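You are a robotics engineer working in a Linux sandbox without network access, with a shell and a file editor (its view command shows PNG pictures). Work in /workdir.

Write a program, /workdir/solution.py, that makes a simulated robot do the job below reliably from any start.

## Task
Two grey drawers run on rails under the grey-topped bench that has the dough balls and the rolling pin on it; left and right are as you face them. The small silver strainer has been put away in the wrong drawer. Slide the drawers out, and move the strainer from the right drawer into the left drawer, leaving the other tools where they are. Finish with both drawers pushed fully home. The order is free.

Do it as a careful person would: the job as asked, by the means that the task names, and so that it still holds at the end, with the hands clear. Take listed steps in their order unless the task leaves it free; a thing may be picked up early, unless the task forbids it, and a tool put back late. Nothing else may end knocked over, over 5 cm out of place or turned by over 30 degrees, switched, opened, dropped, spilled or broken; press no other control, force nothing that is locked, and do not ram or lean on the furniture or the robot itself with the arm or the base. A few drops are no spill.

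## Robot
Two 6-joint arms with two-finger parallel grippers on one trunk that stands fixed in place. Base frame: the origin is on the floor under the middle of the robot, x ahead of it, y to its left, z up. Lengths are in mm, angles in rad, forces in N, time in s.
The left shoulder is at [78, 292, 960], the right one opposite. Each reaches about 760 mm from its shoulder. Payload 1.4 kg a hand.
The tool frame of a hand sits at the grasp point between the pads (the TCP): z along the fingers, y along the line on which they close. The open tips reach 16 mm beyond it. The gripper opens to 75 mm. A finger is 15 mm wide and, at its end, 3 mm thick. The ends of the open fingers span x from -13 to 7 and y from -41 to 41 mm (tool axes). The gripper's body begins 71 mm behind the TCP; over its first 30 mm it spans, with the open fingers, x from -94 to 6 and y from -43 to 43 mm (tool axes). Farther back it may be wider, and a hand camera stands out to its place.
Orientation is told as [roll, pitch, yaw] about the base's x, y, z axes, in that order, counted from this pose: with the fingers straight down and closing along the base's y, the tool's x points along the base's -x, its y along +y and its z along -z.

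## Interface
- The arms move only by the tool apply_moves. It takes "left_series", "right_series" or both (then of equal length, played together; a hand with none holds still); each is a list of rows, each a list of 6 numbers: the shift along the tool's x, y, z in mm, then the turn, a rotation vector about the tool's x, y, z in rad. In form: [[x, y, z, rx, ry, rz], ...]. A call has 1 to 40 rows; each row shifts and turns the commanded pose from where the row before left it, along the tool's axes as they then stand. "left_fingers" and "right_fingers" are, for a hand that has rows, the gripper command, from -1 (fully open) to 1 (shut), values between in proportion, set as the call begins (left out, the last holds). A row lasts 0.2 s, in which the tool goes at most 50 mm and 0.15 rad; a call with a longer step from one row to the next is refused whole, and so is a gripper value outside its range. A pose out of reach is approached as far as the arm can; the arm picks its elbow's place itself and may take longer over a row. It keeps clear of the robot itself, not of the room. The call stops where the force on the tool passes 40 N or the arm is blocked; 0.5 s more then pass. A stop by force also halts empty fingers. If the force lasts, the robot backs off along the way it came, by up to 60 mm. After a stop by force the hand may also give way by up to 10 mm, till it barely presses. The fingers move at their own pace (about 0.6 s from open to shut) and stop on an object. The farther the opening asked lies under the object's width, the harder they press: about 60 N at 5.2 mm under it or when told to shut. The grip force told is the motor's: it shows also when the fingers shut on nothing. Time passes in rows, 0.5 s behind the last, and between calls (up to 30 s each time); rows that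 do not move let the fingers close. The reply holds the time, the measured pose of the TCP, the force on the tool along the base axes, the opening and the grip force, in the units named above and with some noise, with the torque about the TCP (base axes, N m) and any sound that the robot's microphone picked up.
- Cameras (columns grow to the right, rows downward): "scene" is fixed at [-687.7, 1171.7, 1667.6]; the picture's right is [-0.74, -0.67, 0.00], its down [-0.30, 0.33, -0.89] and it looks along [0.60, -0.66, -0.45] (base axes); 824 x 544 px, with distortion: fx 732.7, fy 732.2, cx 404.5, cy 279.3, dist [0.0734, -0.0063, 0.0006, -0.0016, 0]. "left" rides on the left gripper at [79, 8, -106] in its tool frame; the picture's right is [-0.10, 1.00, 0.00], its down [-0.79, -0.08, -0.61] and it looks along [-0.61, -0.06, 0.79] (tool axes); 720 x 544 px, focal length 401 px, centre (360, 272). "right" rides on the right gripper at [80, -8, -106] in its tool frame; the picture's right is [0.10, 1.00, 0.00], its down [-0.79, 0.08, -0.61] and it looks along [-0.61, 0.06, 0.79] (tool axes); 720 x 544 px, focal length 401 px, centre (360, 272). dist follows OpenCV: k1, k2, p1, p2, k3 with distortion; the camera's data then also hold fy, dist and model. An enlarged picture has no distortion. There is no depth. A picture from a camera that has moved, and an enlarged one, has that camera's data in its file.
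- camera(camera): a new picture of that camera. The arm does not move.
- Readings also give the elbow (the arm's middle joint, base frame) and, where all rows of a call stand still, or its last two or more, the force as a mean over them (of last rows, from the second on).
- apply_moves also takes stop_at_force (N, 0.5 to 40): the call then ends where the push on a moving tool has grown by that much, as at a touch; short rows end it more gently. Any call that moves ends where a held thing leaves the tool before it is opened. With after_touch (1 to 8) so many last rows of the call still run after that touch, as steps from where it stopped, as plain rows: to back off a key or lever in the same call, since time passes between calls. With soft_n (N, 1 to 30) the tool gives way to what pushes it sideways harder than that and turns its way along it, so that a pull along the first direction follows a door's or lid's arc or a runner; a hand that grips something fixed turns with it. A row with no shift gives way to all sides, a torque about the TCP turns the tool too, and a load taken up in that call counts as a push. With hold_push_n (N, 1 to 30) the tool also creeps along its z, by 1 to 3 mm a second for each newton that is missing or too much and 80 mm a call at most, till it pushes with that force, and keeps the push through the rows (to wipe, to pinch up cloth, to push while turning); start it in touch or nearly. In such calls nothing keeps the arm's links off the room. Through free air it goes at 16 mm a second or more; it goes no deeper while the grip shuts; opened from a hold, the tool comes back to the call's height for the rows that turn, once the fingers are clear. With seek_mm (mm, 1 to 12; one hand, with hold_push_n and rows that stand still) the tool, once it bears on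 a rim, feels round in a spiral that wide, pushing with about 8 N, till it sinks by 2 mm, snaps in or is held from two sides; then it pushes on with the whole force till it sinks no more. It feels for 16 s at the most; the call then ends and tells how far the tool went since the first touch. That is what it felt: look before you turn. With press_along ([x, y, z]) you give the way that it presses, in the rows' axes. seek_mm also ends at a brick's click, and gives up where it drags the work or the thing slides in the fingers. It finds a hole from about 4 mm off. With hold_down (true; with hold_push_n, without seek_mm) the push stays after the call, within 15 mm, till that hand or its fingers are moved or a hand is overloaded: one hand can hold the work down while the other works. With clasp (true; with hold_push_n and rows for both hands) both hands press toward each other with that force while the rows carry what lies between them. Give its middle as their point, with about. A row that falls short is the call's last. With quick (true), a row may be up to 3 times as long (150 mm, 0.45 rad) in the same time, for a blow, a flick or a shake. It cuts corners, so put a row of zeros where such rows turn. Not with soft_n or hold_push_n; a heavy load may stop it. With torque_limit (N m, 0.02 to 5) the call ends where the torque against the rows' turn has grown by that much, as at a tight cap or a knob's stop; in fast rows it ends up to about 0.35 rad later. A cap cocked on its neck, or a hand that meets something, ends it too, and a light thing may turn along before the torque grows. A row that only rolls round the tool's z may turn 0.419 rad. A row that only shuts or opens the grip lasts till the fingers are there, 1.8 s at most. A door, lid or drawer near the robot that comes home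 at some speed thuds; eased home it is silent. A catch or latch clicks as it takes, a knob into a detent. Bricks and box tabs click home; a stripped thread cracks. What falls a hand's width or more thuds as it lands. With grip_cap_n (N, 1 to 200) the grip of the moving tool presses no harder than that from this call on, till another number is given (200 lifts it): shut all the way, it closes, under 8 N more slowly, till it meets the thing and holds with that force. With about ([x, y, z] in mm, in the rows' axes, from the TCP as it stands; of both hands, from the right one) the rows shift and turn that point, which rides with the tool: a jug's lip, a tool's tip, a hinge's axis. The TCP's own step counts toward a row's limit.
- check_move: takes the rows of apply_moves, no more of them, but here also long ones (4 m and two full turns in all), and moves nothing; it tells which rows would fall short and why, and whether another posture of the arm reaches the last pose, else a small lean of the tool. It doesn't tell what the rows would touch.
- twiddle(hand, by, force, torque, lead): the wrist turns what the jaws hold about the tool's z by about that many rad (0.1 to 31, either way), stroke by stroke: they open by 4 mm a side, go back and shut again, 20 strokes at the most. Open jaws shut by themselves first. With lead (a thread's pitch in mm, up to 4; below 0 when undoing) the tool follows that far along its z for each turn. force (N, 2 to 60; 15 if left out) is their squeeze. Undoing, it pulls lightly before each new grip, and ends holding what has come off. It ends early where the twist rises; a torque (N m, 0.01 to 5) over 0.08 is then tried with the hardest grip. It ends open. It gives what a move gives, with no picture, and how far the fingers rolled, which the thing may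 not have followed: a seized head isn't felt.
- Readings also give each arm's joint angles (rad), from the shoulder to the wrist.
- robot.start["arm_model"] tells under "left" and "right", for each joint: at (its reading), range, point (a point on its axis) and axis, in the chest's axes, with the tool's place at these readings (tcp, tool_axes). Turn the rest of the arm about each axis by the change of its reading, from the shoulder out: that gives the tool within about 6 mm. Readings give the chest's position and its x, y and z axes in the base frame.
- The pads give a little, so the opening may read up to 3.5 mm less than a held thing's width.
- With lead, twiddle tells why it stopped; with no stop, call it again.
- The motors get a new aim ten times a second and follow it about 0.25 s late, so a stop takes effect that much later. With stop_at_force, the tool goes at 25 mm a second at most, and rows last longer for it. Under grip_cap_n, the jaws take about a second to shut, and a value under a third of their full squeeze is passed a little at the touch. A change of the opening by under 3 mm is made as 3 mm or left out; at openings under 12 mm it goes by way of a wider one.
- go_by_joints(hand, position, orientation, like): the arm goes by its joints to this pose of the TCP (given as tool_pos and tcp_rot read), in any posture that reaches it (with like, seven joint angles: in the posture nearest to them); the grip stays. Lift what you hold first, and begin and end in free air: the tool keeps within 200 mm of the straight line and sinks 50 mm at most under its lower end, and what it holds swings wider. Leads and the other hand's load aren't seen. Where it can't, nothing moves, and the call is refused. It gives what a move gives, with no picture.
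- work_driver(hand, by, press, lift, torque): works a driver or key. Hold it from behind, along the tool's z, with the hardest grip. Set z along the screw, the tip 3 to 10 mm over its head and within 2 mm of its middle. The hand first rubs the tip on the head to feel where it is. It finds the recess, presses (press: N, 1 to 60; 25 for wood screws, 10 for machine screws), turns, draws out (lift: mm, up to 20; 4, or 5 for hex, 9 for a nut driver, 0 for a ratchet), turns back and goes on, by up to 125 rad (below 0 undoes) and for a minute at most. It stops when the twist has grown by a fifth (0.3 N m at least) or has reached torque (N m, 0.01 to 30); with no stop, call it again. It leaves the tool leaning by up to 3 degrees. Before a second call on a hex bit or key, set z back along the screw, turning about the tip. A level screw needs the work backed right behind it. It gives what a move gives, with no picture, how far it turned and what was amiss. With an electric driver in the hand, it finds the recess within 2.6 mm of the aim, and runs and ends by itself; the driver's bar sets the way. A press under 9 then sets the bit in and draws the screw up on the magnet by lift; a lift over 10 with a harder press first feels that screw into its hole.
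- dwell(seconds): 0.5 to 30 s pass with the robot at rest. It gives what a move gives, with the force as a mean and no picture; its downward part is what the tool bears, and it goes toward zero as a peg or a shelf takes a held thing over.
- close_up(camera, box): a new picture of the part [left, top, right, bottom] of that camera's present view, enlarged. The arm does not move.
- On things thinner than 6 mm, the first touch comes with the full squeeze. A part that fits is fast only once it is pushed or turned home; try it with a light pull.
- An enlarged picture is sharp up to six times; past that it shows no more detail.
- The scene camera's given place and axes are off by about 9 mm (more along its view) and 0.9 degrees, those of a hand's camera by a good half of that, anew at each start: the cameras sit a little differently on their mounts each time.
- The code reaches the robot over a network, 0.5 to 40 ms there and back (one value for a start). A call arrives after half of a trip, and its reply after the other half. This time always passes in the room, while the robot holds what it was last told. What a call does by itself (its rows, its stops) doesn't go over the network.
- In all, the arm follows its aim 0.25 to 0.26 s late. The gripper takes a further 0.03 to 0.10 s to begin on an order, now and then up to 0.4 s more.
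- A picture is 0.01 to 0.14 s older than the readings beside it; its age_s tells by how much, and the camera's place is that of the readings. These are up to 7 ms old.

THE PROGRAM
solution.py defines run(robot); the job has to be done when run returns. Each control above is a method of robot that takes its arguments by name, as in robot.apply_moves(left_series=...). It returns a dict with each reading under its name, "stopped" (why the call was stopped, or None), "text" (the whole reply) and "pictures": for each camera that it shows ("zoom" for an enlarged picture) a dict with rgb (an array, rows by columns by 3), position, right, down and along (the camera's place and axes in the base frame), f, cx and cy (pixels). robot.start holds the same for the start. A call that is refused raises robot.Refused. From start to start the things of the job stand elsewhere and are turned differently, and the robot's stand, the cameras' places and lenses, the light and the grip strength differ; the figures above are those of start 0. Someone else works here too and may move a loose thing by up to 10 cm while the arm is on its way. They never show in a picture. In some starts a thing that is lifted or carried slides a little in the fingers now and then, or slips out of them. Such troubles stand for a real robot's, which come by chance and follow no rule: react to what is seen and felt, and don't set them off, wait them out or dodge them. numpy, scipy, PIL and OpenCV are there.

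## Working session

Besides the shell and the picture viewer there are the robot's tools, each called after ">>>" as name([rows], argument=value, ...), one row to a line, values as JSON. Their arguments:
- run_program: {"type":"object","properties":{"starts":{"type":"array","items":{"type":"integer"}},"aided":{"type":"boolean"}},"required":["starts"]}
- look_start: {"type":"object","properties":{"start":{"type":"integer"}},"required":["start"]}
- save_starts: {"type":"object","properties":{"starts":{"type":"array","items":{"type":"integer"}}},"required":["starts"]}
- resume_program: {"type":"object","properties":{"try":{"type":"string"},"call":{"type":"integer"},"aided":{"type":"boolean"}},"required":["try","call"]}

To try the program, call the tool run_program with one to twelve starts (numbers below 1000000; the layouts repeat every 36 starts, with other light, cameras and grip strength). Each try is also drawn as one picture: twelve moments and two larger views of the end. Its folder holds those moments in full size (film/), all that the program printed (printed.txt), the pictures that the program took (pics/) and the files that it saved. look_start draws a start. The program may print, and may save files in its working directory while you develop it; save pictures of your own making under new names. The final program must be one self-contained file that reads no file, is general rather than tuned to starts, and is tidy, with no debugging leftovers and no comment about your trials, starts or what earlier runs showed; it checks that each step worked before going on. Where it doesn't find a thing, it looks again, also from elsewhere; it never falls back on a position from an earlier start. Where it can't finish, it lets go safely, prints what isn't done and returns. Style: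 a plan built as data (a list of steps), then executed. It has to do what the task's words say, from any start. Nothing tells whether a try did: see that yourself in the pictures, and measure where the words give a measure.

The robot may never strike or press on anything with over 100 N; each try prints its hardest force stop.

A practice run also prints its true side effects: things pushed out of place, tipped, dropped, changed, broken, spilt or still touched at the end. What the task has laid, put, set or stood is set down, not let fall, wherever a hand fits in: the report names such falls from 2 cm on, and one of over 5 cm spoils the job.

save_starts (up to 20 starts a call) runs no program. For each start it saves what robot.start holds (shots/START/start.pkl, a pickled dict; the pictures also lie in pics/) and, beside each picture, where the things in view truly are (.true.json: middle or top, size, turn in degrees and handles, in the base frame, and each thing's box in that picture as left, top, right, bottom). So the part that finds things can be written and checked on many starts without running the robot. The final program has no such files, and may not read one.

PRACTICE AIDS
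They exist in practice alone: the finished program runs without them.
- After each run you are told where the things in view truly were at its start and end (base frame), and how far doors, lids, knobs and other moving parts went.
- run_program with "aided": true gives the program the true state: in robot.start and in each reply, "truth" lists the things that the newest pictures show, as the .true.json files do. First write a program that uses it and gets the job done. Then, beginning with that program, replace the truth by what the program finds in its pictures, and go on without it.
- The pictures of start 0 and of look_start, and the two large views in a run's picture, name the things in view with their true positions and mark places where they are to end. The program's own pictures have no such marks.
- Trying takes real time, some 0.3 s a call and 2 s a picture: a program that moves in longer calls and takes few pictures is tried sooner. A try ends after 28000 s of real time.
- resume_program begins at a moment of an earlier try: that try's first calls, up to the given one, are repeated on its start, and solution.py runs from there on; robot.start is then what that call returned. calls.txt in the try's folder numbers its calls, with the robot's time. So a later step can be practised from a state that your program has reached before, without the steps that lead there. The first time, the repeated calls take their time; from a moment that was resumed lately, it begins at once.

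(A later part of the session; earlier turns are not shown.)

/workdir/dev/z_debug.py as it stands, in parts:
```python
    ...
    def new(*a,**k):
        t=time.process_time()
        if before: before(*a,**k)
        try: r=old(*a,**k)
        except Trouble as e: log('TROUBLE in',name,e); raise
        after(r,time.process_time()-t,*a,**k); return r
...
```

```bash
cd /workdir/dev; grep -n "" ../runs/025_start1064/log.txt | sed -n 270,358p | cut -c1-200; cat ../runs/025_start1064/printed.txt
```

```text
270:STRAINER [34, 35, 36, 37] [ -2.4  81.5 729.7] -134 [13.4  0.3 55.7] [-0.3 -0.1] 0.27 0.29 3.5s
271:STRAINER [34, 35, 36, 37] [ 98.4  43.7 697.6] -110 [ -0.1  -0.2 -57.3] [-0.1  0.3] 0.30 0.36 2.4s
272:STRAINER [38, 39, 40, 41] [ -77.2 -150.   731.2] 10 [14.  -0.2 55.6] [ 1.2 -0. ] 0.65 0.66 3.2s
273:STRAINER [38, 39, 40, 41] [ -68.4 -149.9  706. ] 9 [  2.9   0.6 -57.2] [6.8 1.4] 0.48 0.49 2.4s
274:TRANSFER 4.72 right width 4 [ -2.4 -33.7   3.1] z [ 6.   1.7 -7.8] out [ 0.  0. 70.] to [-193.9  260.   731.9] 70 in [ 0.  0. 70.] 14.6s
275:  r 428.8 0 [-240.9 -252.3  936.8] lag [ 0.9  0.6 -0.2] [ 0.1 -0.2  0. ] F [ 4.9 -0.2  2.4] op 74.4 0.0
276:  r 433.4 19 [-166.3  242.5  862.6] lag [ 0.8 -1.6  5.1] [-0.1 -0.  -0.6] F [-10.  -10.9   0.3] op 74.4 0.0
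277:LOOK 42 right good [8, 0, 80] 0.86 0.85 corr [ 0.9 -0.1  3.5] [ 0.9 -0.8  0.4] off [-0.7  2.9 -6.6] slides [318.9 316.8] [317.1, 316.6]
278:  r 434.8 0 [-165.1  241.9  866.8] lag [ 0.3 -0.5  0.7] [ 0.1 -0.1 -0.1] F [-1.1 -0.8  0.2] op 74.4 0.1
279:  r 439.2 17 [ -73.3 -185.4  845.9] lag [ 1.  -1.7  0.2] [-0.5 -0.2 -0.1] F [-5.5  0.  -2.3] op 74.4 0.2
280:LOOK 43 right good [0, 0, 143] 0.77 0.83 corr [-11.2  -5.5   4.7] [ 1.5  1.2 -1.2] off [ 10.5   8.3 -11.3] slides [318.9 316.8] [317.1, 316.6] [549.0, -209.0, 720.0] 11.0 3 [694.0, 745.0]
281:  r 442.4 4 [ -83.8 -189.7  852.1] lag [ 1.7 -0.6  1.7] [ 0.  -0.1 -0.1] F [-2.1  0.1  1. ] op 26.4 0.0
282:  r 443.4 2 [ -80.9 -189.3  846.9] lag [ 2.7 -1.4  6.2] [-0.3 -0.5 -0.1] F [0.2 0.2 2.2] op 26.4 0.1
283:  r 444.5 3 [ -78.7 -187.8  836.1] lag [ 3.6 -1.6  7.7] [-0.3 -0.6 -0.1] F [-0.1  0.9  2.2] op 26.4 0.1
284:  r 445.4 2 [ -78.2 -186.   823.3] lag [ 3.  -1.4  6.6] [-0.2 -0.6 -0.2] F [ 0.7 -1.3  2.1] op 26.4 0.1
285:  r 446.4 2 [ -77.2 -184.8  812.8] lag [ 2.1 -1.4  5.9] [-0.4 -0.3 -0. ] F [-0.5 -1.   3.6] op 26.4 0.0
286:  r 447.3 2 [ -75.7 -184.8  803. ] lag [ 1.1 -2.6  5.5] [-0.5 -0.4 -0.4] F [ 2.9 -0.3  1.4] op 26.4 0.0
287:  follow miss [-1.4 -1.2 -0.7]
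288:PEEK 44 [-0.8 -1.9  1.5] [ 0.2  1.  -0.8] 0.43 0.61 [317.1, 316.6] [549.0, -209.0, 720.0] 11.0 3 [694.0, 745.0]
289:  SIGHT True [ 1.2  1.9 -1.4]
290:  r 448.7 2 [ -73.6 -182.2  791.2] lag [ 1.9 -1.5  6.5] [-0.5 -0.6 -0.4] F [-3.5 -0.2  2.8] op 26.4 0.0
291:  r 449.9 3 [ -73.7 -181.9  778.9] lag [ 2.2 -0.2  6.3] [-0.4 -0.5 -0.2] F [-4.7 -0.1  3.9] op 26.4 0.2
292:  follow miss [0.7 1.7 0.2]
293:PEEK 45 [-1.4 -1.4 -0.6] [ 1.6 -0.1 -0. ] 0.53 0.66 [317.1, 316.6] [549.0, -209.0, 720.0] 11.0 3 [694.0, 745.0]
294:  SIGHT True [1.4 1.4 1.6]
295:  r 451.0 1 [ -72.9 -183.   780. ] lag [3.6 0.4 7.7] [-0.3 -0.8 -0.3] F [2.7 1.1 1.4] op 26.4 0.0
296:  r 452.2 3 [ -74.  -183.   767.1] lag [3.4 0.8 6.8] [-0.1 -0.6 -0.1] F [ 0.9 -0.1  2.3] op 26.4 0.1
297:  r 453.1 2 [ -76.3 -184.3  753.9] lag [ 1.3 -0.1  4.7] [-0.1 -0.  -0.1] F [-2.2  0.2  1.8] op 26.4 0.1
298:  r 454.1 2 [ -78.7 -184.2  741.5] lag [-2.3 -0.3  2.2] [-0.2  0.3 -0.1] F [-3.8  1.5  2.4] op 26.4 0.2
299:  r 455.0 2 [ -75.8 -184.4  732.7] lag [-2.1 -0.9  2.6] [-0.2  0.3 -0.1] F [-7.7 -0.1  4.5] op 26.4 0.1
300:  follow miss [-1.5 -0.7 -1. ]
301:  r 456.9 4 [ -74.2 -183.9  733.3] lag [-0.5 -0.4  3.2] [-0.1 -0.2 -0.1] F [-2.2  0.3  2. ] op 5.3 32.6
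302:  r 457.7 0 [ -74.1 -184.   733.8] lag [ 0.1 -0.1  0.5] [0. 0. 0.] F [-0.4 -0.2 -2.1] op 5.3 31.8
303:  r 458.6 2 [ -77.5 -183.6  734.9] lag [-3.2  0.2 -9.6] [-0.1  0.8 -0.1] F [ 3.5  1.3 -3.8] op 5.3 32.4
304:  r 459.8 3 [ -75.2 -183.6  753.5] lag [-2.9  0.3 -8.3] [-0.1  0.6 -0. ] F [ 3.1  0.9 -3.8] op 5.3 32.6
305:  r 460.9 3 [ -75.4 -183.5  765.5] lag [-3.7  0.5 -9.2] [-0.1  0.7 -0. ] F [ 3.4  0.7 -2.9] op 5.3 32.8
306:  r 462.1 3 [ -75.3 -184.   777.1] lag [-4.2  0.  -9.9] [-0.1  0.8 -0. ] F [ 0.6  0.1 -3.4] op 5.3 32.9
307:  follow miss [-1.  -0.3 -1.6]
308:  r 463.0 2 [ -75.8 -183.9  784.5] lag [ -5.    0.  -11.4] [-0.2  1.1 -0.1] F [ 1.5  0.2 -3.2] op 5.3 32.2
309:  r 463.9 2 [ -76.4 -183.9  793.2] lag [ -6.4  -0.1 -12.4] [-0.1  1.3 -0.1] F [ 0.   0.6 -2.8] op 5.3 32.4
310:  r 464.9 2 [ -74.8 -182.8  803.4] lag [ -6.2   0.8 -12.1] [-0.2  1.2  0. ] F [ 3.4 -0.3 -4.3] op 5.3 32.4
311:  follow miss [-0.5  0.9 -0.3]
312:  r 465.8 2 [ -74.  -183.7  812.9] lag [ -5.6   0.1 -13.1] [-0.1  1.3 -0.1] F [-1.7  0.  -2.8] op 5.3 32.3
313:  r 466.8 2 [ -74.  -183.4  823.9] lag [ -5.3   0.2 -13.3] [-0.2  1.2 -0.1] F [-0.4 -0.6 -3.8] op 5.3 32.3
314:  r 467.7 2 [ -73.9 -183.9  835.7] lag [ -5.   -0.2 -12.5] [-0.2  1.2 -0.1] F [ 0.1  0.  -2.8] op 5.3 32.3
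315:  r 468.7 2 [ -74.1 -183.9  845.4] lag [ -5.   -0.2 -13. ] [-0.2  1.2 -0.1] F [ 3.3  0.  -4.1] op 5.3 32.4
316:  follow miss [ 0.2 -0.2 -0.3]
317:  r 469.6 2 [ -68.9 -157.4  846.3] lag [-1.3 -2.3 -8.6] [-0.3  0.9 -0.4] F [ 6.8  0.8 -2.4] op 5.3 32.4
318:  r 470.6 2 [ -78.4 -129.8  844.9] lag [-1.8 -2.5 -8.7] [-0.3  1.1 -0.4] F [ 7.1  1.1 -2.7] op 5.3 32.0
319:  r 471.5 2 [ -85.9 -102.7  844.9] lag [-1.9 -2.5 -9.1] [-0.3  1.1 -0.6] F [ 1.7 -0.1 -1.5] op 5.3 32.9
320:  r 472.4 2 [-93.8 -76.  847. ] lag [-2.6 -2.6 -8.2] [-0.3  1.1 -0.5] F [-0.2 -0.7 -1.4] op 5.3 32.6
321:  r 473.5 2 [-99.7 -48.2 853. ] lag [-2.  -1.5 -3. ] [-0.1  0.4 -0.4] F [-7.4 -2.2  0.1] op 5.3 32.5
322:  r 474.4 2 [-104.5  -23.1  857.1] lag [ 0.3 -2.3  3. ] [-0.1 -0.3 -0.6] F [-5.8 -1.3  0.4] op 5.3 32.4
323:  r 475.4 2 [-113.9    2.6  852.8] lag [-0.8 -3.3  2.3] [-0.3  0.1 -0.5] F [-6.3 -2.1  0.8] op 5.3 32.2
324:  r 476.3 2 [-119.4   28.4  853.1] lag [ 0.6 -4.7  2.8] [-0.1 -0.3 -0.5] F [-2.6 -0.9  0.7] op 5.3 32.4
325:  follow miss [ 1.4 -1.9  1.5]
326:  r 477.3 2 [-126.5   57.4  853.8] lag [-0.6 -2.7  3. ] [ 0.3  0.2 -0.2] F [-7.5 -3.   0. ] op 5.3 32.3
327:  r 478.2 2 [-132.1   84.6  854.3] lag [-0.8 -1.2  3. ] [ 0.4 -0.  -0.1] F [-3.4 -2.4  1.6] op 5.3 32.7
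328:  r 479.1 2 [-136.8  109.7  855.4] lag [-0.1 -1.7  3.7] [ 0.3 -0.  -0.4] F [-5.4 -3.3 -0.6] op 5.3 32.4
329:  r 480.1 2 [-143.4  137.1  855.5] lag [-0.5 -1.   3.7] [ 0.2 -0.1 -0.2] F [-9.  -6.2 -0.6] op 5.3 31.5
330:  r 481.0 2 [-150.6  163.4  855.8] lag [-1.8 -1.1  3.6] [ 0.4  0.2 -0.2] F [-10.7  -8.1   0.4] op 5.3 32.4
331:  r 482.0 2 [-155.4  190.6  857.2] lag [-1.5 -0.8  4.4] [ 0.5  0.3 -0.1] F [-8.8 -7.4  0. ] op 5.3 32.6
332:  r 482.9 2 [-159.5  216.3  857.5] lag [ 0.3 -1.9  4.7] [ 0.5  0.1 -0.2] F [-12.1 -11.5  -0.1] op 5.3 32.0
333:  r 483.9 2 [-167.1  244.5  859. ] lag [-0.4 -1.2  6. ] [ 0.4  0.2 -0. ] F [ -9.9 -10.3  -0.3] op 5.3 32.1
334:  follow miss [-0.   0.3  1.6]
335:  r 484.8 2 [-167.   245.4  851.4] lag [-0.3 -0.2  9.3] [ 0.4  0.2 -0. ] F [-4.  -4.4  0.3] op 5.3 32.1
336:  r 486.0 3 [-165.5  246.6  845.9] lag [ 1.3  1.7 16.7] [ 1.  -0.4 -0.1] F [1.9 0.4 2.5] op 5.6 33.5
337:  r 487.1 3 [-163.4  247.6  838.8] lag [ 4.3  4.1 25.7] [ 1.8 -1.1 -0.1] F [-1.1 -0.8  4.3] op 5.9 34.8
338:  r 488.8 3 [-161.7  248.5  828.2] lag [ 8.3  7.1 32.8] [ 2.6 -1.9 -0.2] F [0.2 0.3 5.9] op 6.2 33.2
339:  follow miss [ 5.4  4.3 12.8]
340:  r 489.7 2 [-160.9  248.3  825.3] lag [10.4  8.  39.3] [ 2.9 -2.1 -0.2] F [1.4 0.1 7. ] op 6.5 34.4
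341:  r 490.5 1 [-160.8  248.4  823.5] lag [13.1  9.7 34.2] [ 3.5 -2.8 -0.3] F [5.8 4.8 4.8] op 6.8 35.9
342:  r 491.9 2 [-163.7  246.1  812.4] lag [13.8  9.7 32.5] [ 3.6 -2.9 -0.3] F [3.  1.8 3.5] op 6.8 30.4
343:  r 492.9 2 [-163.9  245.8  809.3] lag [16.1 11.  38.9] [ 3.9 -3.3 -0.3] F [4.8 3.5 4.7] op 6.8 31.9
344:  follow miss [ 3.2  1.6 18.9]
345:  r 493.8 2 [-164.   245.9  808.6] lag [16.6 11.4 48.8] [ 3.9 -3.2 -0.2] F [ 0.9 -0.8  8.2] op 6.8 32.0
346:  r 494.8 2 [-164.   245.8  809.1] lag [17.3 11.8 41.1] [ 4.3 -3.5 -0.2] F [6.1 4.3 5.5] op 7.1 32.2
347:  r 495.7 2 [-164.1  246.2  807.3] lag [18.4 12.8 49.9] [ 4.5 -3.6 -0.5] F [3.9 1.1 8.8] op 7.1 32.6
348:  r 496.6 2 [-164.8  246.9  804.3] lag [19.  14.5 57.5] [ 5.1 -3.5 -0.6] F [ 1.4 -1.7 11.6] op 7.4 34.7
349:  r 497.6 2 [-166.7  250.1  792.9] lag [18.4 19.3 56.7] [ 5.9 -3.8 -0.4] F [ 0.  -1.3 10.1] op 6.8 31.4
350:  r 498.6 2 [-166.8  251.   791.7] lag [18.7 23.8 66.2] [ 6.6 -4.  -0.1] F [-1.1 -1.  10.5] op 7.1 32.8
351:  follow miss [ 0.3  6.8 46.2]
352:  r 499.3 0 [-166.3  252.6  795. ] lag [0.5 1.6 3.3] [ 0.8  0.4 -0.2] F [-5.2 -5.2  1.4] op 6.5 31.1
353:  r 500.9 4 [-165.6  252.4  795.3] lag [1.2 1.4 3.6] [ 0.6 -0.  -0.3] F [1.1 1.2 1.3] op 16.7 0.1
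354:  r 501.6 1 [-167.1  248.3  796.4] lag [0.4 1.4 7.1] [ 0.6 -0.2  0.1] F [-6.3 -5.5  2. ] op 16.7 0.1
355:  r 502.4 1 [-167.5  245.1  791.3] lag [0.3 2.3 6.6] [ 1.  -0.4  0.2] F [-0.9 -1.1  0.1] op 16.7 0.0
356:  r 503.3 2 [-170.4  241.6  788.9] lag [-2.8 -0.6 -7.8] [-0.1  0.7  0.3] F [ 1.9  1.9 -2.3] op 16.7 0.1
357:  r 504.4 3 [-169.9  240.4  801.4] lag [ -4.3  -3.4 -16.2] [-0.6  1.1  0.2] F [-0.7  0.3 -2.5] op 16.7 0.0
358:  r 505.6 3 [-167.3  243.6  823.7] lag [ -3.4  -2.4 -16.3] [-0.6  1.1  0.2] F [ 3.1  3.3 -3. ] op 16.7 0.1
Trying to move the strainer into the left drawer: the strainer is no longer where it was seen
The strainer lies in the left drawer, and both drawers are home.
```

```bash
cd /workdir; awk '{print}' runs/025_start1064/calls.txt | grep -nE "48[3-9]\.[0-9]|46[0-9]\.[0-9]" | cut -c1-160 | head -50; ls runs/025_start1064/film; sed -n 1,60p dev/c_bench.py
```

```text
410:410 460.9 s apply_moves
411:411 460.9 s check_move
412:412 462.1 s apply_moves
413:413 462.1 s check_move
414:414 463.0 s apply_moves
415:415 463.0 s check_move
416:416 463.9 s apply_moves
417:417 464.0 s check_move
418:418 464.9 s apply_moves
419:419 464.9 s check_move
420:420 465.8 s apply_moves
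421:421 465.9 s check_move
422:422 466.8 s apply_moves
423:423 466.8 s check_move
424:424 467.7 s apply_moves
425:425 467.7 s check_move
426:426 468.7 s apply_moves
427:427 468.7 s check_move
428:428 469.6 s apply_moves
429:429 469.6 s check_move
458:458 483.9 s apply_moves
459:459 483.9 s check_move
460:460 484.8 s apply_moves
461:461 484.8 s check_move
462:462 486.0 s apply_moves
463:463 486.0 s check_move
464:464 487.1 s apply_moves
465:465 487.1 s check_move
466:466 488.8 s apply_moves
467:467 488.8 s check_move
468:468 489.7 s apply_moves
469:469 489.7 s check_move
00_0s.png
01_24s.png
02_56s.png
03_82s.png
04_104s.png
05_135s.png
06_211s.png
07_264s.png
08_342s.png
09_452s.png
10_588s.png
11_710s.png

# ---------------------------------------------------------------------------------------------
# The bench. Its frame lies on the floor midway between the two shut handles, with x into the
# bench and y to the left. A drawer's own frame lies under its handle and slides with it.
# ---------------------------------------------------------------------------------------------

SIDE = {"left": 1, "right": -1}
SHUT = {"left": 0.0, "right": 0.0}
DRAWER_Y, TRAVEL = 180.0, 320.0
BAR_Z, BAR_RADIUS = 749.0, 6.0
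FLOOR_Z, RIM_Z, FRONT_TOP_Z = 696.0, 776.0, 798.0
INSIDE_FRONT, INSIDE_BACK, INSIDE_HALF = 53.0, 450.0, 170.0
SHADE_X = 45.0  # behind this the bench's top shades an open drawer

# Straight edges: start, axis, length, and how far to one side of it a round bar's outline lies.
BENCH_EDGES = [((13, -450, 880), 1, 900, 0), ((17, -450, 847), 1, 900, 0),
               ((38, -450, 807), 1, 900, 0)]
DRAWER_EDGES = [((37, -177, FRONT_TOP_Z), 1, 354, 0), ((51, -177, FRONT_TOP_Z), 1, 354, 0),
                ((37, -177, 687.5), 1, 354, 0),
                *[((37, y, 688), 2, 110, 0) for y in (-177, 177)],
                *[((70, y, RIM_Z), 0, 360, 0) for y in (-170.5, 170.5)],
                *[((0, -60, BAR_Z), 1, 120, side * BAR_RADIUS) for side in (-1, 1)],
                *[((10, y, BAR_Z), 0, 26, side * BAR_RADIUS)
                  for y in (-71, 71) for side in (-1, 1)]]

# Solids, as boxes between two corners.
BENCH_BOXES = [((14, -2000, 847), (900, 2000, 880)), ((38, -2000, 807), (900, 2000, 850)),
               ((70, -2000, 880), (900, 2000, 1010))]
DRAWER_BOXES = [((37, -177, 688), (INSIDE_FRONT, 177, FRONT_TOP_Z)),
                ((INSIDE_FRONT, -170, 688), (INSIDE_BACK, 170, FLOOR_Z)),
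                ((INSIDE_BACK - 2, -173, 688), (INSIDE_BACK + 5, 173, RIM_Z)),
                *[((INSIDE_FRONT, y - 3, 688), (INSIDE_BACK, y + 3, RIM_Z)) for y in (-170, 170)]]


def drawer_origin(name, slides):
    return np.array([-slides[name], DRAWER_Y * SIDE[name], 0.0])


def room_boxes(slides):
    drawers = [np.array(DRAWER_BOXES) + drawer_origin(name, slides) for name in SIDE]
    return np.concatenate([BENCH_BOXES, *drawers])


def in_sight(points, eye, slides):
    """Whether no part of the bench hides each point from the eye."""
    boxes = np.delete(room_boxes(slides), 2, axis=0)
    sight = (points - eye)[..., None, :] + 1e-9
    near, far = (boxes[:, 0] + 2.5 - eye) / sight, (boxes[:, 1] - 2.5 - eye) / sight
    enter, leave = np.minimum(near, far).max(-1), np.maximum(near, far).min(-1)
    return ~((enter < leave) & (enter < 1) & (leave > 0)).any(-1)


def edge_points(eye, slides):
    """Points on the edges in sight, their edge's axis, and their drawer's side or zero."""
    parts = [(BENCH_EDGES, np.zeros(3), 0)]
    parts += [(DRAWER_EDGES, drawer_origin(name, slides), side) for name, side in SIDE.items()]
    rows = []
    for edges, origin, owner in parts:
        for start, axis, length, aside in edges:
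            way = np.eye(3)[axis]
```

```bash
cd /workdir; cat > solution.py <<'E'
def run(robot):
    for t in robot.start.get("truth") or []:
        if "strainer" in t["name"]: print(t)
    for cam in ("right", "scene", "left"):
        r = robot.camera(camera=cam)
        for t in r.get("truth") or []:
            if "strainer" in t["name"]: print(cam, t)
    robot.close_up(camera="scene", box=[330, 200, 570, 380])
E
```

```text
(no output)
```

>>> resume_program(try="025_start1064", call=462, aided=true)

```text
start 1064: the program ran to its end; ended at 486 s after 4 calls; force stops 0; side effects: bench tea strainer is still touched; picture: runs/026_start1064/film.png
truly, at the start (base frame, mm): right shaping bench drawer middle [840.0, -230.0, 723.0], slid to 0.0 (shut 0.0, open 320.0); left shaping bench drawer middle [840.0, 130.0, 723.0], slid to 0.0 (shut 0.0, open 320.0)
truly, at the end (base frame, mm): right shaping bench drawer middle [523.0, -230.0, 723.0], slid to 316.6 (shut 0.0, open 320.0); left shaping bench drawer middle [523.0, 130.0, 723.0], slid to 317.1 (shut 0.0, open 320.0); tea strainer middle [454.0, 181.0, 823.0], turned 50.0 degrees; wooden spatula middle [605.0, 230.0, 702.0], turned -178.0 degrees; whisk middle [605.0, 130.0, 723.0], turned 179.0 degrees; flour scoop middle [605.0, 30.0, 717.0], turned 179.0 degrees; rolling pin middle [790.0, 280.0, 908.0], turned -90.0 degrees; pastry brush middle [920.0, 350.0, 886.0], turned -100.0 degrees; dough ball middle [870.0, -50.0, 899.0]
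truly, parts that move: right shaping bench drawer slides from 0 (shut) to 320 (open) mm: 0 at the start, 0 to 316.6 on the way, 316.6 at the end; left shaping bench drawer slides from 0 (shut) to 320 (open) mm: 0 at the start, 0 to 317.1 on the way, 317.1 at the end
right {'name': 'tea strainer', 'centre': [454.0, 181.0, 823.0], 'size': [184.0, 65.0, 47.0], 'yaw': 50.0, 'tilt': 13, 'foot_top_z': [791.0, 856.0], 'handles': [[430.0, 149.0, 813.0]]}
scene {'name': 'tea strainer', 'centre': [454.0, 181.0, 823.0], 'size': [184.0, 65.0, 47.0], 'yaw': 50.0, 'tilt': 13, 'foot_top_z': [791.0, 856.0], 'handles': [[430.0, 149.0, 813.0]]}
left {'name': 'tea strainer', 'centre': [454.0, 181.0, 823.0], 'size': [184.0, 65.0, 47.0], 'yaw': 50.0, 'tilt': 13, 'foot_top_z': [791.0, 856.0], 'handles': [[430.0, 149.0, 813.0]]}
```

```bash
cd /workdir; ls runs/026_start1064/pics | tail; python3 -c "
from PIL import Image
import glob
fs=sorted(glob.glob('runs/026_start1064/pics/*.png'))[-4:]
print(fs)
ims=[Image.open(f).convert('RGB').resize((720,520)) for f in fs]
s=Image.new('RGB',(1440,1040))
for i,m in enumerate(ims): s.paste(m,((i%2)*720,(i//2)*520))
s.save('pics/a.png')"
```

```text
503_right.json
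503_right.png
504_scene.json
504_scene.png
505_left.json
505_left.png
506_zoom.json
506_zoom.png
['runs/026_start1064/pics/503_right.png', 'runs/026_start1064/pics/504_scene.png', 'runs/026_start1064/pics/505_left.png', 'runs/026_start1064/pics/506_zoom.png']
```

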